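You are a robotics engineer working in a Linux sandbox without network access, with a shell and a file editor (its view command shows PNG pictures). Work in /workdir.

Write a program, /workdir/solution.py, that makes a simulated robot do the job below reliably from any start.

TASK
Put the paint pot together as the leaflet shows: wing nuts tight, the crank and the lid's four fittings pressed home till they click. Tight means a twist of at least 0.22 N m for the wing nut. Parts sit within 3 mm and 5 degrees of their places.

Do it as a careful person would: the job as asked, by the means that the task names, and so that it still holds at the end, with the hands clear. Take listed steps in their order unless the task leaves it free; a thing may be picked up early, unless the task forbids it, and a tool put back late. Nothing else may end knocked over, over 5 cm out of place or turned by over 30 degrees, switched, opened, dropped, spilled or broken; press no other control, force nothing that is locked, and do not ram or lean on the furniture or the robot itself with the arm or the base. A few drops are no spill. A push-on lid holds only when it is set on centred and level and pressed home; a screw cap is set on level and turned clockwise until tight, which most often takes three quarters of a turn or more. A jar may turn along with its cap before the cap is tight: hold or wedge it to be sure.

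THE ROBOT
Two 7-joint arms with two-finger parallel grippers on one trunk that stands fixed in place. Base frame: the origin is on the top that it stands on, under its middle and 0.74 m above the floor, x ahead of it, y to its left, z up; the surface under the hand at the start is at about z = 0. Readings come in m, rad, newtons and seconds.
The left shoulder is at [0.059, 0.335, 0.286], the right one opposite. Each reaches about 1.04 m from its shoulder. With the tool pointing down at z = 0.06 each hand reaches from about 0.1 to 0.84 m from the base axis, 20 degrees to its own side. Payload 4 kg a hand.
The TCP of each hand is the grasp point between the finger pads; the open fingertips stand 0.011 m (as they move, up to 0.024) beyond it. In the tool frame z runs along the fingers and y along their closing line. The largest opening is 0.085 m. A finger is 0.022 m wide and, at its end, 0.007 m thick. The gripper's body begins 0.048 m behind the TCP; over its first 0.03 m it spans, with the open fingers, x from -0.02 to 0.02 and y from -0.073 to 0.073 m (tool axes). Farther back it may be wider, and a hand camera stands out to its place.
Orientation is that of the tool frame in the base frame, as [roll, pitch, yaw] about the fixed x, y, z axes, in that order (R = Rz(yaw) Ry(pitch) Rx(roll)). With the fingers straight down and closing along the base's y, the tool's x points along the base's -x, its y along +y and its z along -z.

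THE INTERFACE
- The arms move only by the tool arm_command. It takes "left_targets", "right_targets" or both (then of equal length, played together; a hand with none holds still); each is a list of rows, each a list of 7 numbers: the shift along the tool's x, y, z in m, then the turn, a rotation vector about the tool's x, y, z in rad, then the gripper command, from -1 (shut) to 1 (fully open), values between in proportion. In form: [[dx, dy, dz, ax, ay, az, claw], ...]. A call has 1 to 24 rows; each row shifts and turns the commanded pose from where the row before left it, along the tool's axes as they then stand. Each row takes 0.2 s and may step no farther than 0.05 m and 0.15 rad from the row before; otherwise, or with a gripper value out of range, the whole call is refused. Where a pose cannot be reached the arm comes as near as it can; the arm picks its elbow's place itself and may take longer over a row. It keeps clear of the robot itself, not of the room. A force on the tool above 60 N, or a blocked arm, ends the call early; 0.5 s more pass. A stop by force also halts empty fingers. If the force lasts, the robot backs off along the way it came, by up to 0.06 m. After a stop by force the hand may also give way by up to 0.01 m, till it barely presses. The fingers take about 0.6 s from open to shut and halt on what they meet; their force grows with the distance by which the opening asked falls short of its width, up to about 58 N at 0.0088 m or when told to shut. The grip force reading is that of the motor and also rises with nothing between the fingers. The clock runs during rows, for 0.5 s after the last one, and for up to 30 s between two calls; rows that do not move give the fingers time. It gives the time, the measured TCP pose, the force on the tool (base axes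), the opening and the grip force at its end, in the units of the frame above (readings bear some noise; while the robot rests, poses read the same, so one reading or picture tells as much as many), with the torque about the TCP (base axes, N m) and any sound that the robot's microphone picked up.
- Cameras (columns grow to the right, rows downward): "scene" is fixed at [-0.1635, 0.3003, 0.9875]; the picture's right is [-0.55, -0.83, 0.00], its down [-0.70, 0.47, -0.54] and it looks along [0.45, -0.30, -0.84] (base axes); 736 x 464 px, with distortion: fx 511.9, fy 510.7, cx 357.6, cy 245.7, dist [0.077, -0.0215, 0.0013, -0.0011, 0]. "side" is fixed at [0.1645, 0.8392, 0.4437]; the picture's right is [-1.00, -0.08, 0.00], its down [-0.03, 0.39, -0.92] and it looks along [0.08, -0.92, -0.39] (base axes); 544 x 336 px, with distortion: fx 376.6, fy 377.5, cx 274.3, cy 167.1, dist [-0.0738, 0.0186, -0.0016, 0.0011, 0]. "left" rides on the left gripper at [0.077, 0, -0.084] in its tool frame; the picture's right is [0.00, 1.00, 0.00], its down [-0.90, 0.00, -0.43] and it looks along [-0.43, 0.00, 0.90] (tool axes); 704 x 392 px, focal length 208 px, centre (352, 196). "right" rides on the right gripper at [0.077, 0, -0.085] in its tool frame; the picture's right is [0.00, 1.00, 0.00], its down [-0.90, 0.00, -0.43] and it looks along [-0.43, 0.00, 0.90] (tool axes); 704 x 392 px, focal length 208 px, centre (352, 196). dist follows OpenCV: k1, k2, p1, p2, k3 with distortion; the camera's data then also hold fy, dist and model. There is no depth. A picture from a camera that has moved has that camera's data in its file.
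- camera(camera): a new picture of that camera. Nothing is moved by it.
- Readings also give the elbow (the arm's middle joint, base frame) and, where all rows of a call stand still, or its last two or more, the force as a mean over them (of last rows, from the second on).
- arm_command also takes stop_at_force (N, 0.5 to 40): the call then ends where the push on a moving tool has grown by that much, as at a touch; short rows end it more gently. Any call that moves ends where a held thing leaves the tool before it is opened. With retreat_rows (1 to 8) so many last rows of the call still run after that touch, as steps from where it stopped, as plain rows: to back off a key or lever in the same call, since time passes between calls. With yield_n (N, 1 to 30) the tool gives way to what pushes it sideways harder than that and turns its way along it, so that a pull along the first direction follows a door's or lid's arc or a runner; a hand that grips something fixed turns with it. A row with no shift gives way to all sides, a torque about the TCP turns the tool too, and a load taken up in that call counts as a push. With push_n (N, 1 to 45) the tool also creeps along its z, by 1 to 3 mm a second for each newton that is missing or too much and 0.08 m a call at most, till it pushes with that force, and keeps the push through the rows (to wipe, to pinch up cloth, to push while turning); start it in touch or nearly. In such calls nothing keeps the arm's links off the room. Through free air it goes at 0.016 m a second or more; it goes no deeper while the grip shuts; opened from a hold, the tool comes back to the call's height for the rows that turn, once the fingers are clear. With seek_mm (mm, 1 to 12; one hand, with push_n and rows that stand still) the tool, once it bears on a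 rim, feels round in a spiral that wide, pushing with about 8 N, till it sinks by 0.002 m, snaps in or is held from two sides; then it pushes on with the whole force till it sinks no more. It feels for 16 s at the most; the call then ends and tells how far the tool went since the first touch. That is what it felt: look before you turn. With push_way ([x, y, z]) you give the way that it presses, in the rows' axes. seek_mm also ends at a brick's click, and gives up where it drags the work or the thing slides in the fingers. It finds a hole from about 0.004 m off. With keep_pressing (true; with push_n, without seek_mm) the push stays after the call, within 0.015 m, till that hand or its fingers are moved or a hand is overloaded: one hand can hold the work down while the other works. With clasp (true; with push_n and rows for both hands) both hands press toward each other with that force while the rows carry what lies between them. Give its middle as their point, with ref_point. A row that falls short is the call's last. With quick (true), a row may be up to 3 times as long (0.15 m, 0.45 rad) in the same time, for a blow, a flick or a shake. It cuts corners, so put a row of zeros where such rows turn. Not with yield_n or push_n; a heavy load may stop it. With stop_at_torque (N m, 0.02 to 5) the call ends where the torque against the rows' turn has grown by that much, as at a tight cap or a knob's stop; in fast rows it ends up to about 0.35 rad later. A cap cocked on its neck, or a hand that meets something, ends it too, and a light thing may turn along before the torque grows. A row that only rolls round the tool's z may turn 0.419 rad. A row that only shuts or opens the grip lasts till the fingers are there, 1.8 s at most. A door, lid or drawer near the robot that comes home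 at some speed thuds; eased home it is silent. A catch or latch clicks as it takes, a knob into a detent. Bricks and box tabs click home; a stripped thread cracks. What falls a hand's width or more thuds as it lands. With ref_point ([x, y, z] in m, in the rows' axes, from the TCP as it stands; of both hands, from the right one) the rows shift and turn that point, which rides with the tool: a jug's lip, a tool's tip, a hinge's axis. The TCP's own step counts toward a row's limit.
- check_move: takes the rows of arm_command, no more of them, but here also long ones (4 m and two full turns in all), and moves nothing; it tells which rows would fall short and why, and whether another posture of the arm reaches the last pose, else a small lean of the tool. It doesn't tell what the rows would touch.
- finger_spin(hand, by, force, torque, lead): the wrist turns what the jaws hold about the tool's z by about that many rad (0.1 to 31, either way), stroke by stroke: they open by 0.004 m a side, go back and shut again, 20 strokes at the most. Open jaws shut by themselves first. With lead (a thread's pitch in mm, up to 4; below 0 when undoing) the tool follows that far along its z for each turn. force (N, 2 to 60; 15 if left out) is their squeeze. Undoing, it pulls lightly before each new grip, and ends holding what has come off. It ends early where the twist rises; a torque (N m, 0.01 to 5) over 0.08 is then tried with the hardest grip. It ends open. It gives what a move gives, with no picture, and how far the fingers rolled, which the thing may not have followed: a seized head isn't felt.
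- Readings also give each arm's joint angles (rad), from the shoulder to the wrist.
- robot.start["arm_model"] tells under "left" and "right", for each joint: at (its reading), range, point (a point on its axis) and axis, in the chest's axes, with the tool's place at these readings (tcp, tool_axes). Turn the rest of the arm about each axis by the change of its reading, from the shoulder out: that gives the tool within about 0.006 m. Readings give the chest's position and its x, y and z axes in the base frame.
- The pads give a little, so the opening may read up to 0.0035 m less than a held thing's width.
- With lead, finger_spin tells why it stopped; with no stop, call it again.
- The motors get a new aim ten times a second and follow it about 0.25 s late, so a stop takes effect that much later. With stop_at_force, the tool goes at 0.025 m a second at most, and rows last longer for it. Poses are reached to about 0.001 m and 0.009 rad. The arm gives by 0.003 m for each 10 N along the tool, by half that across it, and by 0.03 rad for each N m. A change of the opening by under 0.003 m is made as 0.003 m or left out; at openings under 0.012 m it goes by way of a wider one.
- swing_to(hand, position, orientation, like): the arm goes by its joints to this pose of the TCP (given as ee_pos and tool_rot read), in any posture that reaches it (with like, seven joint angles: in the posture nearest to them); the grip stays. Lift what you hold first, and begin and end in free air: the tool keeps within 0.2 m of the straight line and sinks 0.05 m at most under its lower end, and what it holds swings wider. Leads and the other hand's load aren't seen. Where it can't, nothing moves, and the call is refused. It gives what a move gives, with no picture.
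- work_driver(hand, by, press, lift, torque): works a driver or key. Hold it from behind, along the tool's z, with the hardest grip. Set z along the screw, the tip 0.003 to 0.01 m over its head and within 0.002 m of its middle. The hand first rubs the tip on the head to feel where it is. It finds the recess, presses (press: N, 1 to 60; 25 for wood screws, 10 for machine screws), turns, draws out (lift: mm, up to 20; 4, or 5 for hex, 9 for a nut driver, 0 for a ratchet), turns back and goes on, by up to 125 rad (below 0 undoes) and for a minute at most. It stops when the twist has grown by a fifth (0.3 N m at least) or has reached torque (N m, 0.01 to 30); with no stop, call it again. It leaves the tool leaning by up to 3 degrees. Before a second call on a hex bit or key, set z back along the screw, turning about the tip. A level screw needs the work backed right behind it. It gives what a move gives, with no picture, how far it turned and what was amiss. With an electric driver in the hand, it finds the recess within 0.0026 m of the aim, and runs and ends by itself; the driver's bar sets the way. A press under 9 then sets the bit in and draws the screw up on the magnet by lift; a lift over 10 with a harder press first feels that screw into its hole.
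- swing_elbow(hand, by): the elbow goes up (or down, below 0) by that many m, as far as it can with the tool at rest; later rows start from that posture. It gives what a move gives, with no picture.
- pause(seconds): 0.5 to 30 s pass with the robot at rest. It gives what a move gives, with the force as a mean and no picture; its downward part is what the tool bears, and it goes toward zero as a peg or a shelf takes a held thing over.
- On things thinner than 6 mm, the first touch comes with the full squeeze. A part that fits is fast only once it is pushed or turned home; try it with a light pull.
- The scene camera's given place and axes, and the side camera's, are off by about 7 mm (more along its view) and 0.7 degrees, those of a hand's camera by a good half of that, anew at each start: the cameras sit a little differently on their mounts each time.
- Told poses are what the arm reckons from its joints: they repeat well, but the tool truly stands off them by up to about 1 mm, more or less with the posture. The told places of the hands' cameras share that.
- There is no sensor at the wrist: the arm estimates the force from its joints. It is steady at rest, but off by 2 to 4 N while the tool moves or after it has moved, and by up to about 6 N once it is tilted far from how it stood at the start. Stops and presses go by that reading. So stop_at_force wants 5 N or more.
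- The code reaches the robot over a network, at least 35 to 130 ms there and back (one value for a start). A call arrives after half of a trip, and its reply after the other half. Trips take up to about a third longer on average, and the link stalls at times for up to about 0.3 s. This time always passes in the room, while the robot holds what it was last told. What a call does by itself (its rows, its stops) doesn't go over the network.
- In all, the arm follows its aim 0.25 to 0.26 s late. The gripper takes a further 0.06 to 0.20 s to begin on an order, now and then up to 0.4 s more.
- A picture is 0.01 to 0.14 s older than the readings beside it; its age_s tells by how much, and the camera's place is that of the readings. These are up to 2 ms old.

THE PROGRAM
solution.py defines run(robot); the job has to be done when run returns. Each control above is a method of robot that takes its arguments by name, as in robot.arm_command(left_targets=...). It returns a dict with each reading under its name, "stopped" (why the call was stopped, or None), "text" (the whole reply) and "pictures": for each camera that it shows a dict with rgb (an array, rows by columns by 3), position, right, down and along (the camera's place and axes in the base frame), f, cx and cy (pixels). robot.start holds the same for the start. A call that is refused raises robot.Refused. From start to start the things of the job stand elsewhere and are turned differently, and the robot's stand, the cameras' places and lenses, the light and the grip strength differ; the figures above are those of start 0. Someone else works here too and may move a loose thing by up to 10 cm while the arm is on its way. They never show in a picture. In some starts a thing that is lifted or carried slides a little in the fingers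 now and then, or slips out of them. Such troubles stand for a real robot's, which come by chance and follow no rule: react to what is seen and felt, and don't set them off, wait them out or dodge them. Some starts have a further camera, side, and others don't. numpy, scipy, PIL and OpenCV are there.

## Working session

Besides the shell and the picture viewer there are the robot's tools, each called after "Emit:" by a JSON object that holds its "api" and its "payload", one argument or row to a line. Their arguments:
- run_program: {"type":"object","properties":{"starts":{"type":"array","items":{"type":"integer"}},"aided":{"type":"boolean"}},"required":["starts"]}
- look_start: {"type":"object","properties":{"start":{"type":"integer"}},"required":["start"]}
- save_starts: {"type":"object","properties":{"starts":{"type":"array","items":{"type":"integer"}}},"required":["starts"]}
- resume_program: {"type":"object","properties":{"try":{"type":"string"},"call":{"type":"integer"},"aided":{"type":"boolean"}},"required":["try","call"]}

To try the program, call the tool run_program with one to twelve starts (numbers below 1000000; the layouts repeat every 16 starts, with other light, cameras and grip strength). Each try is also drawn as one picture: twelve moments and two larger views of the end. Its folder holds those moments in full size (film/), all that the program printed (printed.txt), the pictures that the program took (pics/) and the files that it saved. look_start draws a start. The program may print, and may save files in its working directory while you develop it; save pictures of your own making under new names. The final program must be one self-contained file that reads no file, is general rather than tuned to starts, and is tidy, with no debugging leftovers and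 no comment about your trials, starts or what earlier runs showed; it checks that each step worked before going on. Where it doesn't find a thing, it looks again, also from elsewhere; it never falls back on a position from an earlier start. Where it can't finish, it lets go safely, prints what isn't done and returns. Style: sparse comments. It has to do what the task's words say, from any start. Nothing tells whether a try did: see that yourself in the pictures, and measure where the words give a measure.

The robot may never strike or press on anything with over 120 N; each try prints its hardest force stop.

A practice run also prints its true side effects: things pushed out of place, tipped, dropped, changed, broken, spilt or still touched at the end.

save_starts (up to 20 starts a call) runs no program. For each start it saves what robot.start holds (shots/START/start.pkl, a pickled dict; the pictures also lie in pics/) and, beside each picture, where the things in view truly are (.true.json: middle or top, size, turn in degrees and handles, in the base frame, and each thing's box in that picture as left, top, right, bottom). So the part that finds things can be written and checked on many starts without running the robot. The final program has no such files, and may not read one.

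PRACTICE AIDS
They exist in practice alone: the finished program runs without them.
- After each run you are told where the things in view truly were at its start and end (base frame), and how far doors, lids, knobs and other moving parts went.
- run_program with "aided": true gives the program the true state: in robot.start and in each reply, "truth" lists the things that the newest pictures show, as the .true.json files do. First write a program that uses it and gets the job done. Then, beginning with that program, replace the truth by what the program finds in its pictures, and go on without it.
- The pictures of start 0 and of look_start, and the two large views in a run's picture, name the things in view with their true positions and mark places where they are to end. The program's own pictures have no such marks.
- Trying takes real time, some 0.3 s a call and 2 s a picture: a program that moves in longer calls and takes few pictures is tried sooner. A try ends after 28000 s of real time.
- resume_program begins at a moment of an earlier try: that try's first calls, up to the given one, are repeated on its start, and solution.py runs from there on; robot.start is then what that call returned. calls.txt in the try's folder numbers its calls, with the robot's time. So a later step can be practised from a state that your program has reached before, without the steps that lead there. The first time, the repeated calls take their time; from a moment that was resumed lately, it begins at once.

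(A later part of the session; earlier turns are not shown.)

```bash
cd /workdir; cat src/c_vision.py
```

```text
# ---------------------------------------------------------------- seeing

TONES = ["red", "blue", "brass", "wood", "black", "hole", "white", "grey", "steel"]
CELL = 0.0025
LAYER = 0.006
PLAIN = 0.53
UNSEEN = [0, 0, 0, -1]
REACHES = 25, 14, 6, 4, 2, 1
FIRM_GRIP = np.array([1.5 * MM, 0.5 * MM, 1.5 * MM, 0.2 * DEG, 0.2 * DEG, 0.2 * DEG])
LOOSE_GRIP = np.array([3 * MM, 0.8 * MM, 3 * MM, 3 * DEG, 7 * DEG, 3 * DEG])


def ramp(value, low, high):
    return np.clip((value - low) / (high - low), 0, 1)


def likeness(rgb, tone, level, tint):
    """How well colours match a tone, from 0 to 1, in a picture of this brightness and blueness."""
    r, g, b = rgb[..., 0], rgb[..., 1], rgb[..., 2]
    scale = np.maximum(np.maximum(r, g), b) + 15
    yellow = (2 * g - r - b) / scale
    if tone == "red":
        return ramp((r - np.maximum(g, b)) / scale, 0.2, 0.55)
    if tone == "blue":
        return ramp((b - np.maximum(r, g)) / scale, 0.12, 0.45)
    if tone == "brass":
        return ramp((r - b) / scale, 0.1, 0.45) * ramp(yellow, 0.06, 0.22)
    if tone == "wood":
        return ramp((r - b) / scale, 0.2, 0.45) * ramp(np.abs(yellow), 0.3, 0.15)
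    if tone == "black":
        return ramp((b - g) / scale - tint, 0.02, 0.11) * ramp(np.log(scale / level), 0.7, 0.2) * ramp(b - g, 55, 35)
    if tone == "hole":
        return ramp(np.log(scale / level), 0.9, 0)
    return ramp(np.log((np.minimum(np.minimum(r, g), b) + 15) / level), -0.3, min(np.log(250 / level), 0.9))


class Picture:
    def __init__(self, arm, shot, spheres):
        self.arm, self.rgb = arm, shot["rgb"]
        self.told = np.eye(4)
        self.told[:3] = np.transpose([shot[key] for key in ("right", "down", "along", "position")])
        self.lens = np.array([[shot["f"], 0, shot["cx"]], [0, shot["f"], shot["cy"]], [0, 0, 1]])
        self.nudge = np.zeros(6)
        sample = self.rgb[:230:4, 100:-100:4].reshape(-1, 3) + 15.0
        self.light = min(np.median(sample.max(1)), 150), np.quantile((sample[:, 2] - sample[:, 1]) / sample.max(1), 0.6)
        centres, radii = spheres
        ahead = apply(inv(self.told), centres)
        keep = (norm(ahead, axis=1) > radii + 0.012) & (ahead[:, 2] > -radii) & (radii > 0)
        self.spheres = centres[keep], radii[keep] + 0.0012

    @property
    def pose(self):
        return self.told @ screw(self.arm.mount + self.nudge)

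    def project(self, points):
        local = apply(inv(self.pose), points)
        return local @ self.lens[:2].T / np.maximum(local[:, 2:], 0.001), local

    def sees(self, points, bodies):
        pixels, local = self.project(points)
        seen = (local[:, 2] > 0.02) & (pixels > 3).all(1) & (pixels < np.array(self.rgb.shape[1::-1]) - 4).all(1)
        eye = self.pose[:3, 3]
        seen[seen] = ~in_line_of_sight(*self.spheres, eye, points[seen]).any(1)
        seen[seen] = ~hidden(bodies, eye, points[seen])
        return seen

    def colours(self, pixels):
        return cv2.remap(self.rgb, pixels.astype(np.float32), None, cv2.INTER_LINEAR).astype(np.float32)


@lru_cache(maxsize=None)
def edges_of(body):
    """Every edge of a body, with the planes of the faces to its left and right."""
    table = []
    for piece in body.pieces + body.marks:
        if piece.tone is None:
            continue
        low, high = piece.corners.reshape(2, -1, 3)
        normals = piece.normals @ piece.frame[:3, :3].T
        *sides, top, bottom = np.c_[normals, -piece.offsets - normals @ piece.frame[:3, 3]]
        crisp = piece.tone == "steel" or piece.reach > 0.025 or (piece.tone == "white" and piece.bore > 0)
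        tone = TONES.index(piece.tone)
        if piece.tone == "brass" and not piece.round:
            sides = [UNSEEN] * len(sides)
        for k in range(len(low)):
            table += [(high[k - 1], high[k], top, sides[k - 1], crisp, tone),
                      (low[k], low[k - 1], bottom, sides[k - 1], crisp, tone),
                      (low[k], high[k], sides[k - 1], sides[k], False, tone)]
        for face, height in ((top, piece.half), (bottom, -piece.half)) if piece.bore else ():
            angles = circle(len(low) if piece.round else 24) * -np.sign(height)
            rim = apply(piece.frame, np.c_[piece.bore * np.cos(angles), piece.bore * np.sin(angles), 0 * angles + height])
            for a, b in zip(np.roll(rim, 1, 0), rim):
                inward = rim.mean(0) - (a + b) / 2
                table.append((a, b, face, np.r_[inward, -inward @ a] if piece.lowest else UNSEEN, True, tone))
    return [np.array(column) for column in zip(*table)]


def outline(body, picture, others):
    """Points on the edges that show in a picture, their outward normals there, and their tones."""
    starts, ends, left, right, crisp, tones = edges_of(body)
    eye = inv(body.pose) @ picture.pose[:, 3]
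    left, right = left @ eye > 0, right @ eye > 0
    sign = np.where(crisp & left, 1, 1 * left - right)
    starts, ends, tones, sign = (column[sign != 0] for column in (starts, ends, tones, sign))
    (first, near), (last, far) = (picture.project(apply(body.pose, p)) for p in (starts, ends))
    lengths = norm(last - first, axis=1) * (np.minimum(near[:, 2], far[:, 2]) > 0.03) + 1e-9
    total = np.cumsum(lengths)
    places = np.arange(0.7, total[-1], max(1.4, total[-1] / 500))
    k = np.searchsorted(total, places)
    points = ends[k] + (starts - ends)[k] * ((total[k] - places) / lengths[k])[:, None]
    normals = (last - first)[k, ::-1] * [-1, 1] * (sign / lengths)[k, None]
    seen = picture.sees(apply(body.pose, points), [body] + [other for other in others if other is not body])
    return points[seen], normals[seen], tones[k][seen], seen.mean() if len(seen) else 0.0


def match_edges(body, picture, others, reach):
    """Where the picture has the edges of a body, looking about reach mm to either side."""
    points, normals, tones, share = outline(body, picture, others)
    if len(points) < 8:
        return None
    pixels, local = picture.project(apply(body.pose, points))
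    reach = max(2, round(reach * MM * picture.lens[0, 0] / np.median(local[:, 2])))
    steps = np.arange(-reach - 2, reach + 2.1, 0.5)
    colours = picture.colours(pixels[:, None] + normals[:, None] * steps[:, None])
    like = np.zeros(colours.shape[:2])
    for tone in np.unique(tones):
        like[tones == tone] = likeness(colours[tones == tone], TONES[tone], *picture.light)
    inner, outer = colours[:, 2:-6], colours[:, 6:-2]
    contrast = norm(inner - outer, axis=2) / np.sqrt(inner.max(2) + outer.max(2) + 40) / 4
    steps = steps[4:-4]
    drop = np.maximum(like[:, :-8] - like[:, 8:], 0)
    response = contrast * (0.25 + drop)
    rows = np.arange(len(points))
    peak = np.clip((response * np.exp(-0.3 * (steps / reach) ** 2)).argmax(1), 1, len(steps) - 2)
    before, at, after = (response[rows, peak + k] for k in (-1, 0, 1))
    offsets = steps[peak] + 0.5 * np.clip((after - before) / (4 * at - 2 * before - 2 * after + 1e-6), -1, 1)
    strength = np.minimum(at / 0.5, 1) * (at > 0.95 * np.maximum(before, after))
    return SimpleNamespace(body=body, picture=picture, points=points, normals=normals, share=share, tones=tones,
                           found=pixels + normals * offsets[:, None], strength=strength, offsets=offsets, reach=reach,
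                           likeness=like[rows, peak + 1])


def agreement(body, pictures, others):
    """How well the pictures bear out a body's pose, and the most that one of them shows of it."""
    matches = list(filter(None, (match_edges(body, picture, others, 0) for picture in pictures)))
    if not matches:
        return 0.0, 0.0
    strength, offsets, tones, like = (np.concatenate([getattr(m, key) for m in matches])
                                      for key in ("strength", "offsets", "tones", "likeness"))
    score = (np.sqrt(strength) * np.exp(-0.3 * offsets ** 2)).mean()
    for tone in range(TONES.index("black")):
        if (tones == tone).mean() > 0.1:
            score *= 0.5 + 0.5 * ramp(like[tones == tone].mean(), 0, 0.3)
    return score, max(m.share for m in matches)


def slack(place, height=None, tip=None, turn=None):
    """How far a pose may be off: mm, mm, degrees, degrees."""
    height, tip = height or place, tip or 2 * place
    return np.array([place * MM, place * MM, height * MM, tip * DEG, tip * DEG, (turn or tip) * DEG])


def hinged(body, pivot, play):
    """The firmness of a body's pose, given the play that it has in the axes of a pivot."""
    lever = block_diag(pivot[:3, :3].T, pivot[:3, :3].T)
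    lever[:3, 3:] = lever[:3, :3] @ np.cross(np.eye(3), pivot[:3, 3] - body.centre()).T
    return lever.T @ np.diag(play ** -2.0) @ lever


def fit(slacks, pictures, others, reaches=(5, 3, 2, 1, 1), drift=slack(0.5, tip=0.08), anchored=True, mounts=False):
    """Moves bodies till their edges lie on those in the pictures.

    The cameras may drift a little from their told places, but not the last if anchored. With mounts,
    the way that each camera sits on its hand is found as well.
    """
    slacks = dict(slacks)
    slacks.update({picture: drift for picture in pictures[:len(pictures) - anchored]})
    if mounts:
        slacks.update({picture.arm: slack(4, tip=0.5) for picture in pictures})
    slot = {thing: slice(6 * k, 6 * k + 6) for k, thing in enumerate(slacks)}
    firmness = block_diag(*(play if play.ndim > 1 else np.diag(play ** -2.0) for play in slacks.values()))
    moved = np.zeros(len(firmness))
    bodies = [thing for thing in slacks if isinstance(thing, Body)]
    for picture in pictures:
        picture.nudge = np.zeros(6)
    for reach in reaches:
        matches = [match_edges(body, picture, others, reach) for body, picture in product(bodies, pictures)]
        for _ in range(2):
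            system, pull = firmness.copy(), firmness @ moved
            for match in filter(None, matches):
                picture, body = match.picture, match.body
                points = apply(body.pose, match.points)
                pixels, local = picture.project(points)
                misses = ((pixels - match.found) * match.normals).sum(1)
                slope = np.c_[match.normals, -(match.normals * local[:, :2]).sum(1) / local[:, 2]]
                slope *= picture.lens[0, 0] / local[:, 2:]
                world = slope @ picture.pose[:3, :3].T
                rates = np.zeros((len(points), len(moved)))
                rates[:, slot[body]] = np.c_[world, np.cross(points - body.centre(), world)]
                for thing in slot.keys() & {picture, picture.arm}:
                    rates[:, slot[thing]] = -np.c_[slope, np.cross(local, slope)]
                weights = match.strength / (1 + (misses * 3 / match.reach) ** 2) ** 2 * (2 / match.reach) ** 2
                system += rates.T @ (rates * weights[:, None])
                pull += rates.T @ (weights * misses)
            step = -np.linalg.solve(system, pull)
            moved += step
            for thing, where in slot.items():
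                if isinstance(thing, Body):
                    thing.pose = shift(thing.centre()) @ screw(step[where]) @ shift(-thing.centre()) @ thing.pose
                elif isinstance(thing, Picture):
                    thing.nudge = moved[where].copy()
                else:
                    thing.mount = thing.mount + step[where]


@lru_cache(maxsize=None)
def pattern(body, rest):
    """The body from above as it rests: for each tone, points that have it and points just outside."""
    pose = body.rests[rest]
    shown = [piece for piece in body.pieces + body.marks if piece.tone]
    corners = apply(pose, np.vstack([piece.corners for piece in shown]))
    step = 0.0015 if body.reach < 0.1 else 0.003
    xs, ys = (np.arange(corners[:, k].min() - 0.009, corners[:, k].max() + 0.009, step) for k in (X, Y))
    ground = np.stack(np.meshgrid(xs, ys, 0.0), -1).reshape(-1, 3)
    heights, tones = np.zeros(len(ground)), np.full(len(ground), "", object)
    for piece in shown:
        span = apply(pose, piece.corners)
        near = np.flatnonzero((np.abs(ground - span.mean(0)) < np.ptp(span, axis=0))[:, :2].all(1))
        for height in np.arange(span[:, 2].max(), span[:, 2].min() - 0.0001, -0.002):
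            near = near[heights[near] < height + 0.0001]
            inside = near[piece.distance(apply(inv(pose), ground[near] + height * UP)) < 0.0002]
            heights[inside], tones[inside] = height, "grey" if piece.tone in ("white", "steel") else piece.tone
    groups = []
    for tone in sorted(set(tones) - {""}):
        own = np.where(tones == tone, heights, -1).reshape(len(ys), len(xs))
        close, wide = (cv2.dilate(own, cv2.getStructuringElement(cv2.MORPH_ELLIPSE, (size, size))).ravel()
                       for size in (3, 2 * round(0.0075 / step) + 1))
        picks = [np.flatnonzero(tones == tone), np.flatnonzero((close < 0) & (wide >= 0))]
        if len(picks[0]) >= 12:
            picks = [np.random.default_rng(0).permutation(pick)[:40] for pick in picks]
            groups.append((tone, *(ground[pick] + np.outer(z[pick], UP) for pick, z in zip(picks, (heights, wide)))))
    return groups


class Search:
    """Lays pictures onto level planes over an area and slides the patterns of bodies across them."""

    def __init__(self, pictures, low, high, screens):
        self.pictures, self.low = pictures, np.array(low)
        self.shape = tuple(((np.array(high) - low) / CELL).astype(int))
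        self.tones, self.layer = lru_cache(maxsize=5)(self.tones), lru_cache(maxsize=60)(self.layer)
        self.grounds, self.free = [], []
        for picture in pictures:
            height, width = picture.rgb.shape[:2]
            pixels = np.stack(np.meshgrid(np.arange(1.5, width, 4), np.arange(1.5, height, 4), 1.0), -1)
            rays = pixels.reshape(-1, 3) @ (picture.pose[:3, :3] @ inv(picture.lens)).T
            eye = picture.pose[:3, 3]
            self.grounds.append(eye + rays * ((eye[2] - BOARD_TOP - 0.003) / np.maximum(-rays[:, 2:], 0.05)))
            self.free.append(~in_line_of_sight(*picture.spheres, eye, self.grounds[-1]).any(1) & (rays[:, 2] < -0.1))
        self.leave_out(screens)

    def leave_out(self, bodies):
        """Blanks the pixels that these bodies account for."""
        self.masks = []
        for picture, ground, free in zip(self.pictures, self.grounds, self.free):
            free[free] = ~hidden(bodies, picture.pose[:3, 3], ground[free])
            mask = cv2.resize(255 * free.reshape(len(picture.rgb) // 4, -1).astype(np.uint8), picture.rgb.shape[1::-1])
            self.masks.append(255 * (mask > 215).astype(np.uint8))
        self.layer.cache_clear()

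    def tones(self, tone):
        return [(255 * likeness(p.rgb.astype(np.float32), tone, *p.light)).astype(np.uint8) for p in self.pictures]

    def layer(self, tone, level):
        grid = np.array([[0, CELL, self.low[0]], [CELL, 0, self.low[1]], [0, 0, level * LAYER], [0, 0, 1]])
        images = map(np.minimum, self.tones(tone), self.masks) if tone else self.masks
        total = np.zeros(self.shape, np.float32)
        for picture, image in zip(self.pictures, images):
            if picture.pose[2, 3] > level * LAYER + 0.03:
                total += cv2.warpPerspective(image, picture.lens @ (inv(picture.pose) @ grid)[:3], self.shape[::-1],
                                             flags=cv2.INTER_LINEAR | cv2.WARP_INVERSE_MAP)
        return total / (self.layer(None, level) + 60) if tone else total

    def mean_at(self, tone, points):
        total = np.zeros(self.shape, np.float32)
        for i, j, level in np.round(points / [CELL, CELL, LAYER]).astype(int).tolist():
            total[max(-i, 0):max(self.shape[0] - i, 0), max(-j, 0):max(self.shape[1] - j, 0)] += self.layer(tone, level)[
                max(i, 0):max(self.shape[0] + i, 0), max(j, 0):max(self.shape[1] + j, 0)]
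        return total / len(points)

    def guesses(self, body, rest, floor, turns=None):
        """Likely poses of a body in one of its rests, with their scores, the best first."""
        if turns is None:
            upright = body.round and abs(body.rests[rest][2, 2]) > 0.99
            turns = circle(1 if upright else int(np.clip(body.reach * 900, 20, 60)))
        best, best_turn = np.zeros(self.shape, np.float32), np.zeros(self.shape)
        for turn in turns:
            place, score = rise(floor) @ spin(Z, turn), 1.0
            for tone, inside, outside in pattern(body, rest):
                score *= 0.1 + np.maximum(self.mean_at(tone, apply(place, inside))
                                          - self.mean_at(tone, apply(place, outside)), 0)
            best_turn[score > best] = turn
            best = np.maximum(best, score)
        best **= 1 / len(pattern(body, rest))
        peaks = np.argwhere((best == cv2.dilate(best, np.ones((7, 7)))) & (best > 0.18))
        return [(best[i, j], shift([*(self.low + [i * CELL, j * CELL]), floor])
                 @ spin(Z, best_turn[i, j]) @ body.rests[rest])
                for i, j in sorted(peaks.tolist(), key=lambda peak: -best[tuple(peak)])[:15]]


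def candidates(part, search, known, floors, earlier, tries):
    """Fitted poses of a part with their merits, starting from earlier poses and from new guesses."""
    found = []
    for rest in [None, *range(len(part.rests))]:
        guesses = [(0.3, pose) for pose in earlier if rest is None]
        for floor in () if rest is None else floors:
            guesses += [(score, pose) for score, pose in search.guesses(part, rest, floor)
                        if -0.007 < distances(known, apply(pose, part.skin)).min() < 0.011][:tries]
        for score, part.pose in guesses:
            fit({part: slack(150 * part.reach, 2, 0.2 / part.reach, 15)}, search.pictures, known, REACHES[-4 - 2 * (part.kind == "liner"):])
            match, share = agreement(part, search.pictures, known)
            if share > 0.25 and -0.005 < distances(known, apply(part.pose, part.skin)).min() < 0.012:
                found.append(SimpleNamespace(merit=match + 0.3 * score, match=match, pose=part.pose, kind=part.kind, score=score, rest=rest))
        if part.reach > 0.06 and any(option.match > PLAIN + 0.05 for option in found):
            break
    return found


def identify(parts, search, known, floors):
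    """Gives each of the parts the pose that the pictures bear out best, or None."""
    options = []
    for kind in dict.fromkeys(part.kind for part in parts):
        alike = [part for part in parts if part.kind == kind]
        earlier = [part.pose for part in alike if part.pose is not None]
        options += candidates(alike[0], search, known, floors, earlier, 1 + len(alike) + 3 * (kind in ("liner", "crank")))
    left, settled = list(parts), []
    for option in sorted(options, key=lambda option: -option.merit):
        for part in [part for part in left if part.kind == option.kind and option.match > 0.35][:1]:
            if distances(settled, apply(option.pose, part.skin)).min() > -0.002 and all(
                    norm(other.centre() - part.centre(option.pose)) > 0.01 for other in settled):
                part.pose = option.pose
                part.option = option  #DEBUG
                settled.append(part)
                left.remove(part)
    for part in left:
        part.pose = None
    return options  #DEBUG


def polish(part, pictures, others, random):
    """Refits a part from poses round its own and keeps the best; returns how well that agrees."""
    small = part.reach < 0.06
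    best, score = part.pose, -1.0
    for attempt in range(60 if small else 8):
        if attempt >= (10 if small else 2) and score > PLAIN + 0.15:
            break
        scale = min(attempt, 1) if attempt < 10 else 1 + attempt % 4
        nudge = random.normal(size=6) * slack(2, 2.5, 0.25 / part.reach) * np.repeat([scale ** 0.5, scale], 3)
        part.pose = shift(part.centre(best)) @ screw(nudge) @ shift(-part.centre(best)) @ best
        fit({part: slack(4, tip=0.2 / part.reach)}, pictures, others, (4, 2, 1, 1))
        match, share = agreement(part, pictures, others)
        if attempt == 0 or (match > score + 0.015 and share > 0.3):
            best, score = part.pose, match
    part.pose = best
    if part.kind == "coupler" and end_for_end(part, pictures, others):
        part.pose = best @ rise(2 * part.middle[2]) @ spin(X, np.pi)
    fit({part: slack(2, tip=0.1 / part.reach)}, pictures, others, (2, 1, 1))
    return agreement(part, pictures, others)[0]


def fit_between_pads(part, pads, pictures, others, random, margin):
    """Refits a held part, which counts as not having turned unless the pictures clearly show that it has."""
    before = part.pose
    fit({part: hinged(part, pads, FIRM_GRIP)}, pictures, others, (3, 2, 1, 1))
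    best, score = part.pose, agreement(part, pictures, others)[0] + margin
    for attempt in range(40):
        if attempt > 3 and score > PLAIN + 0.15 - 0.003 * attempt:
            break
        part.pose = pads @ screw(random.normal(size=6) * LOOSE_GRIP * (attempt / 8) ** 0.5) @ inv(pads) @ before
        fit({part: hinged(part, pads, LOOSE_GRIP)}, pictures, others, REACHES[-4 - (part.reach > 0.06):])
        fit({part: hinged(part, pads, LOOSE_GRIP)}, pictures, others, (1, 1))
        slide = unscrew(inv(pads) @ part.pose @ inv(before) @ pads)
        axis = pads[:3, :3].T @ before[:3, 2]
        slide[3:] -= axis * (axis @ slide[3:]) * part.round
        match = agreement(part, pictures, others)[0] - 0.1 * norm(slide[3:]) - 15 * norm(slide[:3])
        if match > score and (np.abs(slide) < 5 * LOOSE_GRIP).all():
            best, score = part.pose, match
    part.pose = best


def end_for_end(coupler, pictures, others):
    """Whether the end taken for the coupler's stem is in truth its thicker top."""
    excess, weight = np.zeros(2), np.full(2, 0.1)
    for match in filter(None, (match_edges(coupler, picture, others, 2.5) for picture in pictures)):
        pixel = norm(match.picture.pose[:3, 3] - coupler.centre()) / match.picture.lens[0, 0]
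        shares = (np.abs(match.points[:, 2] - [[0.006], [0.036]]) < 0.0045) * match.strength
        excess += shares @ match.offsets * pixel
        weight += shares.sum(1)
    stem, top = excess / weight
    log("ends %.2f" % ((stem - top) / MM))  #DEBUG
    return stem - top > 0.8 * MM


def lay_down(part, pictures, others, floors):
    """Puts a part into the nearest of its rests, if the pictures allow that."""
    free, match = part.pose, agreement(part, pictures, others)[0]
    tip = min((lean(rest) - lean(free) for rest in part.rests), key=abs)
    axis = np.cross(UP, free[:3, 2])
    pose = shift(part.centre()) @ screw(np.r_[0, 0, 0, axis * tip / (norm(axis) + 1e-9)]) @ shift(-part.centre()) @ free
    drop = min(np.array(floors) - apply(pose, part.corners)[:, 2].min(), key=abs)
    if abs(tip) < 0.3 and abs(drop) < 0.004:
        part.pose = rise(drop) @ pose
        fit({part: slack(2, 0.1, 0.1, 5)}, pictures, others, (3, 2, 1, 1), drift=slack(0.7, tip=0.1), anchored=False)
        if agreement(part, pictures, others)[0] < 0.88 * match:
            part.pose = free
            fit({part: slack(1, tip=0.05 / part.reach)}, pictures, others, (1, 1))


def bearing(picture, pose, lines, shade):
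    """The turn about a pose's z at which one of some lines of points shows the most of a shade."""
    turns = circle(360)
    pixels = picture.project(apply(pose @ spin(Z, turns), lines.reshape(-1, 3)).reshape(-1, 3))[0]
    shades = shade(picture.colours(pixels.reshape(360, -1, 2))).reshape(360, len(lines), -1)
    scores = gaussian_filter1d(shades.mean(2).max(1), 2, mode="wrap")
    log("bearing %.0f peak %.2f median %.2f" % (np.degrees(turns[scores.argmax()]), scores.max(), np.median(scores)))  #DEBUG
    return wrap(turns[scores.argmax()])


def turn_of_wings(nut, picture):
    def warmth(rgb):
        return ramp((rgb[..., :2].min(-1) - rgb[..., 2]) / (rgb.max(-1) + 15), 0.1, 0.3)

    wings = np.array([list(product((-17, -15, -13, 13, 15, 17), (-1.5, 0, 1.5), (10, 14, 18)))]) * MM
    return wrap(2 * bearing(picture, nut.pose, wings, warmth)) / 2


def turn_of_needle(gauge, picture):
    lines = np.array([[(x, y, 40) for x in range(3, 15)] for y in np.arange(-1.5, 1.6, 0.3)]) * MM
    return bearing(picture, gauge.pose, lines, lambda rgb: -rgb.mean(-1))


def best_turn(body, pose, turns, pictures, others):
    """The pose, turned about its own z, that suits the pictures best."""
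    scores = []
    for body.pose in pose @ spin(Z, turns):
        scores.append(agreement(body, pictures, others)[0])
    log("turn", body.name, "%.0f" % np.degrees(turns[np.argmax(scores)]), "max %.2f median %.2f" % (max(scores), np.median(scores)))  #DEBUG
    return pose @ spin(Z, turns[np.argmax(scores)])
```

```bash
cd /workdir; cat src/b_models.py; cat dbg.py; cat build.sh; cat lg.sh; cat rp.py; cat see.py
```

```text
# ---------------------------------------------------------------- the things (sizes in mm)

STUDS = [76 * np.array([np.cos(a * DEG), np.sin(a * DEG)]) for a in (180, 55, -55)]
PORTS = {"black": (46, 0), "white": (-1.6, 44.1), "red": (-36.2, 24.8), "blue": (-23, -39.8)}
WING = [(6.6, 2), (17, 6), (18.6, 18), (16.2, 21.5), (9, 21.5), (6.3, 12)]
HOLDERS = {"pot": (0, 0, 12), "lid": (60, 230, 22), "gasket": (-70, -330, 22), "tube": (85, -340, 12),
           "washer 1": (-125, 150, 21), "washer 2": (-125, 205, 21), "washer 3": (-125, 260, 21)}
SMALL_KINDS = ["stirrer", "tube", "coupler", "valve", "gauge", "crank", "nut"]
BOARD_TOP = 0.012
DOWN = spin(Y, np.pi)


class Part(Body):
    """A loose thing. Its origin is the middle of its underside as it stands in the pot.

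    A hold is a tool pose at the point between the pads, a width, how far the two contacts lie
    to either side of the closing line, and how much worse than the best hold it is.
    """

    def __init__(self, name, pieces, holds=(), round_=True, **options):
        super().__init__(name, pieces, round_=round_, **options)
        self.holds, self.kind = holds, name.split()[0]
        self.skin = np.vstack([piece.skin() for piece in pieces])
        self.seat = self.last = None
        self.turns, self.tight = 0.0, False


def hole(radius, height, at=(0, 0)):
    return Piece("hole", radius, height - 0.01, height, at)


def hold(point, width, direction, spread=0, cost=0):
    return shift(np.array(point) * MM) @ spin(Z, direction - np.pi / 2) @ DOWN, width * MM, spread, cost


def across(height, width, cost=0):
    return [hold((0, 0, height), width, a, cost=cost) for a in circle(24)]


def by_wall(radius, height, width):
    return [hold((radius * np.cos(a), radius * np.sin(a), height), width, a + turn)
            for a in circle(24) for turn in (0, np.pi)]


def both_ways(point, width, directions=(0,), spread=0, cost=0):
    return [hold(point, width, a * DEG + turn, spread, cost) for a in directions for turn in (0, np.pi)]


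def end_to_end(length, spread=0):
    return [(rise(length / 2 * MM) @ spin(X, turn), length * MM, spread, 0) for turn in (np.pi / 2, -np.pi / 2)]


def tipped(*angles):
    return [(angle, 0) for angle in angles]


def make_parts():
    parts = [
        Part("pot", [Piece("grey", 88, 94, 100, bore=57), Piece(None, 62, 10, 94, bore=57),
                     Piece(None, 73, 0, 14, bore=57)] + [Piece("steel", 3.8, 100, 132, at) for at in STUDS],
             round_=False),
        Part("lid", [Piece("grey", 88, 0, 6), Piece("grey", 14.8, 6, 36, bore=4.2)]
             + [Piece(tone, 9.2, 6, 16, at, 4.3) for tone, at in PORTS.items()],
             across(28, 30), marks=[hole(4.4, 6, at) for at in STUDS], round_=False),
        Part("liner", [Piece("white", 55, 0, 97, bore=52), Piece(None, 52, 0, 4)], by_wall(53, 93, 4),
             marks=[Piece("grey", 36, 4, 8, bore=31.5), Piece("white", 53.5, 95, 96)], rests=tipped(0, 90)),
        Part("stirrer", [Piece("steel", 30, 0, 12, bore=27), Piece("steel", 4, 0, 154)],
             across(144, 8) + across(45, 8, 1), rests=tipped(0, 100)),
        Part("gasket", [Piece("blue", 67, 0, 6, bore=55)], by_wall(61, 3, 12)),
        Part("tube", [Piece("steel", 4, 0, 90), Piece("white", 9, 90, 108), Piece("steel", 5, 108, 120)],
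             across(101, 18) + across(60, 8, 1.5), rests=tipped(0, 87)),
        Part("coupler", [Piece("brass", 4, 0, 12), Piece("blue", 9, 12, 30), Piece("brass", 5, 30, 42)],
             across(24, 18) + end_to_end(42), rests=tipped(90, 0)),
        Part("valve", [Piece("brass", 4, 0, 12), Piece("brass", 6.7, 12, 27), Piece("red", 8.5, 27, 38)],
             across(32, 17) + across(15, 13.4, 1.5) + end_to_end(38), rests=tipped(86, 0, 180)),
        Part("gauge", [Piece("brass", 4, 0, 12), Piece("brass", 7, 12, 24), Piece("black", 20, 24, 40)],
             across(33, 40), marks=[Piece("white", 18.4, 39.99, 40)], rests=tipped(0, 58, 90, 180)),
        Part("crank", [Piece("black", 10, 0, 19), box("black", (0, 43), (-6.3, 6.3), (12, 18.5)),
                       Piece("wood", 8, 18.5, 42, (36, 0))],
             both_ways((36, 0, 33), 16) + both_ways((0, 0, 12), 20, [90]) + end_to_end(19), round_=False,
             rests=[(90, 90), (90, -90), (0, 0), (20, 0), (153, 0)]),
    ]
    wings = [Piece("brass", WING, -2, 2, frame=spin(Z, a) @ spin(X, np.pi / 2)) for a in (0, np.pi)]
    for number in (1, 2, 3):
        parts.append(Part(f"washer {number}", [Piece("white", 11, 0, 4, bore=4.5)], across(2, 22)))
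        parts.append(Part(f"nut {number}", [Piece("brass", 7.8, 0, 10, bore=4), *wings],
                          both_ways((0, 0, 17), 37.2) + both_ways((0, 0, 17), 36.6, (10, -10), 1.7, 0.3)
                          + end_to_end(21.5, 8), round_=False,
                          rests=[(90, 90), (90, 71), (90, 109), (116, 90), (0, 0)]))
    return {part.name: part for part in parts}


def make_bench():
    """The board with its holders and what stands round it, from where the pot first stands."""
    holders = [box("wood", (-18.5, 18.5), (-18.5, 18.5), (12, 61), at=(85, -340), bore=5),
               box("wood", (-38, 138), (367, 403), (12, 28)),
               box("wood", (-115, -95), (342, 350), (12, 34)), Piece("wood", 3.3, 12, 28, (-105, 382))]
    for y in (150, 205, 260):
        holders += [Piece("wood", 3.3, 12, 22, (-70, y)), Piece("wood", 7, 12, 21, (-125, y)),
                    Piece("wood", 3.3, 21, 28, (-125, y))]
    holders += [box("wood", (x - 4, x + 4), (-400, -260), (12, 22)) for x in (-100, -40)]
    holders += [box("wood", (0, 120), (y - 4, y + 4), (12, 22)) for y in (180, 280)]
    slope = shift([0.184, 0, 0.012]) @ spin(Y, 32 * DEG)
    bench = Body("bench", holders + [
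        box(None, (-170, 390), (-505, 475), (-50, 12)),
        box(None, (0, 300), (-222, 222), (0, 335), frame=slope),
        box(None, (370, 900), (-1000, 1000), (0, 60)),
        box(None, (415, 900), (-1000, 1000), (0, 1500)),
        box(None, (-900, 900), (-900, -560), (0, 1500))])
    bench.rests = [np.eye(4)]
    return bench


def make_stand():
    pieces = [box(None, (-1000, 1000), (-1000, 1000), (-100, 0)), Piece(None, 52, 0, 110),
              box(None, (-95, 85), (-40, 40), (95, 155)), rod((0.012, 0, 0.1), (-0.176, 0, 0.8), 0.035)]
    return Body("stand", pieces + [Piece(None, 55, 0, 345, (60, y)) for y in (330, -330)], np.eye(4))


# ---- development only
import sys, pickle, time, builtins, traceback, base64
np.set_printoptions(precision=4, suppress=True, linewidth=250)
TN={'pot liner':'liner','paint stirrer':'stirrer','lid gasket':'gasket','pot lid':'lid','paint pot':'pot','pickup tube':'tube','nylon washer':'washer','wing nut':'nut','pressure gauge':'gauge','relief valve':'valve','air coupler':'coupler','stirrer crank':'crank'}
G=SimpleNamespace(n=0,t=0,truth={},out=None,record=True,stop=None,resume=None,nominal=None,limit=3600,moans=20)
def log(*a):
    if G.out is None: G.out=open('log.txt','a')
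    builtins.print('%4d %5.0f %4.0f'%(G.n,G.t,time.process_time()),*[round(float(x),2) if isinstance(x,(float,np.floating)) else x for x in a],file=G.out,flush=True)
def print(*a):
    log('!!',*a); G.said=getattr(G,'said',0)+1
    if G.said<7: builtins.print(G.n,*[str(x)[:100] for x in a])
def report(cell,part,what,*a):
    T=G.truth.get(part.kind); e=''
    if T and part.pose is not None:
        t=min(T,key=lambda t:norm(part.centre()-t['centre'])); e='err %s tilt %.0f/%d'%(((part.centre()-t['centre'])*1000).round(1),np.degrees(lean(part.pose)),t['tilt'])
    if G.record and what in('held','confirm','sits','hover','wings','dial') and part.pose is not None:
        f=sys._getframe(1)
        while not({'pictures','picture'}&set(f.f_locals)): f=f.f_back
        P=f.f_locals.get('pictures') or [f.f_locals['picture']]
        with open('cases.pk','ab') as o: pickle.dump(dict(n=G.n,what=what,name=part.name,dump=dump(cell),state={k:v for k,v in cell.state.items() if k not in('pictures','truth','text')},pics=[(p.arm.name,p.n,p.spheres) for p in P],truth={k:G.truth.get(k) for k in(part.kind,'pot','lid')},nominal=G.nominal),o)
    log(what,part.name,None if part.pose is None else part.centre().round(3),*a,e)
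class Done(Exception): pass
def dump(cell):
    return dict(parts={n:(p.pose,p.seat,p.last,p.turns,p.tight) for n,p in cell.parts.items()},bench=cell.bench.pose,base=cell.base.name,
      cell={k:v for k,v in vars(cell).items() if k not in('robot','state','parts','bench','stand','unexplored','arms','base')},
      arms=[dict({k:v for k,v in vars(a).items() if k in('claw','grip','width','mount','troubles','origin','aim','barred')},load=a.load and a.load.name) for a in cell.arms],n=G.n)
def restore(cell,d):
    for n,v in d['parts'].items(): p=cell.parts[n]; p.pose,p.seat,p.last,p.turns,p.tight=(*v,0.0,False)[:5]
    cell.bench.pose=d['bench']; cell.unexplored.pose=None; cell.base=cell.parts[d['base']]; vars(cell).update(d['cell']); G.n=d['n']
    for a,v in zip(cell.arms,d['arms']): vars(a).update(v); a.load=a.load and cell.parts[a.load]
def checkpoint(cell,tag):
    log('== CHECK',tag)
    if G.record:
        with open('checks.pk','ab') as f: pickle.dump((tag,dump(cell)),f)
    if G.stop and tag.startswith(G.stop): raise Done
def _picture(arm,old=Arm.picture):
    p=old(arm); p.n=G.n; return p
def close_on(arm,part,move,leeway,old=close_on):
    G.nominal=inv(move.grasp); return old(arm,part,move,leeway)
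Arm.picture=_picture
class Proxy:
    def __init__(s,r): s.r,s.Refused,s.start=r,r.Refused,r.start; s.keep('start',{},r.start)
    def keep(s,name,k,r):
        if isinstance(r,dict):
            G.t=r.get('t',G.t)
            for kind in {t['name'] for t in r.get('truth') or []}&set(TN): G.truth[TN[kind]]=[t for t in r['truth'] if t['name']==kind]
            x=[l for l in r.get('text','').split('\n') if l.startswith('heard')]
            if x or (r.get('stopped') and 'as was asked' not in r['stopped']): log('  >>',name,x,(r.get('stopped') or '')[:200])
            r=dict(r,pictures={c:{a:b for a,b in p.items() if a!='rgb'} for c,p in (r.get('pictures') or {}).items()})
        if G.record:
            with open('replies.pk','ab') as f: pickle.dump((G.n,name,k,r),f)
    def __getattr__(s,name):
        def call(**k):
            G.n+=1
            if G.t>G.limit or getattr(G,'said',0)>G.moans: log('LIMIT'); raise Done
            try: r=getattr(s.r,name)(**k)
            except s.Refused as e: s.keep(name,k,str(e)); raise
            s.keep(name,k,r); return r
        return call
def run(robot):
    cell=Cell(Proxy(robot))
    if G.resume: restore(cell,pickle.loads(base64.b64decode(G.resume)))
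    try: globals().get('experiment',work)(cell)
    except Done: pass
    except Exception: builtins.print(traceback.format_exc()[-300:]); log(traceback.format_exc())
    builtins.print('steps done',cell.done,'t',G.t,'cpu %.0f'%time.process_time())
#!/bin/bash
# build.sh [extra.py] : dev build (with debug lines); build.sh final : tidy build
cd /workdir
if [ "$1" = final ]; then cat src/[a-g]_*.py | grep -v '#DEBUG' > solution.py
else cat src/[a-g]_*.py "$@" > solution.py; fi
python3 -m py_compile solution.py && wc -l solution.py
#!/bin/bash
# lg.sh RUN FROM TO [width]: log lines between two call numbers, without routine ones
awk -v a=$2 -v b=$3 '$1+0>=a && $1+0<=b' runs/$1/log.txt | grep -v -E "${SKIP:- base | glance | sorted |explored}" | sed -E 's/ +/ /g; s/; the commanded pose is now the measured one//; s/np.float64//g' | cut -c1-${4:-170}
"""offline helpers: S=load(); cell=at(S,run,tag) gives a cell whose robot replays the recorded replies"""
import pickle,glob,types,sys,base64,os,numpy as np,cv2
def load(*extra):
    src=''.join(open(f).read() for f in sorted(glob.glob('/workdir/src/[a-g]_*.py'))+['/workdir/dbg.py',*extra])
    open('/workdir/tmp/sol_off.py','w').write(src)
    S=types.ModuleType('S'); exec(compile(src,'/workdir/tmp/sol_off.py','exec'),S.__dict__); S.G.record=False; S.G.out=sys.stdout
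    S.print=lambda *a:S.log('!!',*a)
    return S
def full(run):
    return run if os.path.isdir(run) else sorted(glob.glob('/workdir/runs/'+run))[-1]
def stream(path):
    out=[]
    with open(path,'rb') as f:
        while True:
            try: out.append(pickle.load(f))
            except EOFError: return out
def replies(run): return stream(full(run)+'/replies.pk')
def checks(run): return stream(full(run)+'/checks.pk')
import functools
@functools.lru_cache(None)
def files(run):
    F=sorted(glob.glob(full(run)+'/pics/*.png'),key=lambda f:int(os.path.basename(f).split('_')[0]))
    N=[n for n,name,k,r in replies(run) if name=='camera']
    return dict(zip(N,F[len(F)-len(N):]))
def rgb(run,n): return cv2.imread(files(run)[n])[...,::-1].copy()
class End(BaseException): pass
class Replay:
    class Refused(Exception): pass
    def __init__(s,run,n,loose=False):
        s.run,s.R=run,replies(run); s.first=s.R[1][0]-1
        s.R[0]=(s.first,)+s.R[0][1:]
        s.i=n-s.first; s.start=[r for _,name,_,r in s.R[:s.i+1] if isinstance(r,dict) and 'left_ee_pos' in r][-1]
    def __getattr__(s,name):
        def call(**k):
            s.i+=1
            if s.i>=len(s.R): raise End('end of record')
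            n,nm,kk,r=s.R[s.i]
            if nm!=name or set(k)!=set(kk): raise End('diverged at %d: %s %s vs recorded %s %s'%(n,name,list(k),nm,list(kk)))
            if isinstance(r,str): raise s.Refused(r)
            if name=='camera': r=dict(r,pictures={c:dict(p,rgb=rgb(s.run,n)) for c,p in r['pictures'].items()})
            return r
        return call
def at(S,run,tag=None,k=0):
    d=[d for t,d in checks(run) if t.startswith(tag)][k] if tag else None
    S.G.n=0
    cell=S.Cell(S.Proxy(Replay(run,d['n'] if d else 0)))
    if d: S.restore(cell,d)
    return cell
def resume(run,tag,stop=None,k=0):
    d=[d for t,d in checks(run) if t.startswith(tag)][k]
    open('/workdir/tmp/opt.py','w').write('G.stop=%r\nG.resume=%r\n'%(stop,base64.b64encode(pickle.dumps(d)).decode()))
    print('resume',os.path.basename(full(run)),'call',d['n'])
if __name__=='__main__':
    if sys.argv[1]=='resume': resume(*sys.argv[2:]); os.system('./build.sh dbg.py tmp/opt.py')
    else:
        S=load(); cell=at(S,*sys.argv[1:3])
        try: S.work(cell)
        except End as e: print(e)
def own(run):
    """the run's own program, silent"""
    import io
    S=types.ModuleType('S'); exec(compile(open(full(run)+'/solution.py').read(),full(run)+'/solution.py','exec'),S.__dict__); S.G.record=False; S.print=lambda *a:0
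    S.G.out=io.StringIO(); S.G.stop=None; return S
class Hit(BaseException): pass
def catch(run,n,name,when=lambda *a:True,S=None):
    """replays a run from the checkpoint before call n till function `name` is called at call n; gives S, cell, args"""
    S=S or own(run); d=[d for t,d in checks(run) if d['n']<=n and (d['n']<n or t[-1]=='0')]; d=d[-1] if d else None
    S.G.n=0; cell=S.Cell(S.Proxy(Replay(run,d['n'] if d else 0)))
    if d: restore_from=S.restore(cell,d)
    holder,attr=(getattr(S,name.split('.')[0]),name.split('.')[1]) if '.' in name else (S,name)
    old=getattr(holder,attr); got=[]
    def hook(*a,**k):
        if S.G.n>=n and when(*a): got.append((a,k)); raise Hit
        return old(*a,**k)
    setattr(holder,attr,hook)
    tag=[t for t,x in checks(run) if d and x['n']==d['n']]
    try: S.work(cell)
    except Hit: pass
    finally: setattr(holder,attr,old)
    return S,cell,got[0][0]
def port(S0,cell0):
    """the same state in a cell of the present source"""
    S=load(); cell=S.Cell(types.SimpleNamespace(start=cell0.state)); S.restore(cell,S0.dump(cell0)); S.G.truth=S0.G.truth; return S,cell
"""see.py RUN:N[:WHAT] ... : draws recorded fits (tmp/v.png)"""
import sys; sys.path.insert(0,'/workdir')
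from harvest import *
def tile(S,cell,part,pic,size=300,half=None,plain=False):
    c=pic.project(part.centre()[None]); h=half or max(22,1.5*part.reach*pic.lens[0,0]/c[1][0,2]); c=c[0][0]; z=size/2/h
    M=np.array([[z,0,size/2-z*c[0]],[0,z,size/2-z*c[1]]]); im=cv2.warpAffine(pic.rgb,M,(size,size),flags=cv2.INTER_CUBIC)
    if not plain:
        for p in pic.project(S.apply(part.pose,S.outline(part,pic,cell.known())[0]))[0]: cv2.circle(im,tuple(np.round(M@[*p,1]).astype(int).tolist()),1,(0,255,0),-1)
    return im
def sheet(tiles,cols=4):
    tiles=tiles+[0*tiles[0]]*(-len(tiles)%cols)
    cv2.imwrite('/workdir/tmp/v.png',np.vstack([np.hstack(tiles[i:i+cols]) for i in range(0,len(tiles),cols)])[...,::-1])
def one(S,run,n,what=None):
    return list(cases(S,run,lambda c:c['n']==n and what in(None,c['what'])))[-1]
if __name__=='__main__':
    T=[]; S=load()
    for a in sys.argv[1:]:
        run,n,*what=a.split(':'); c,cell,part,pics=one(S,run,int(n),*what)
        T+=[tile(S,cell,part,p) for p in pics]
    sheet(T)
```

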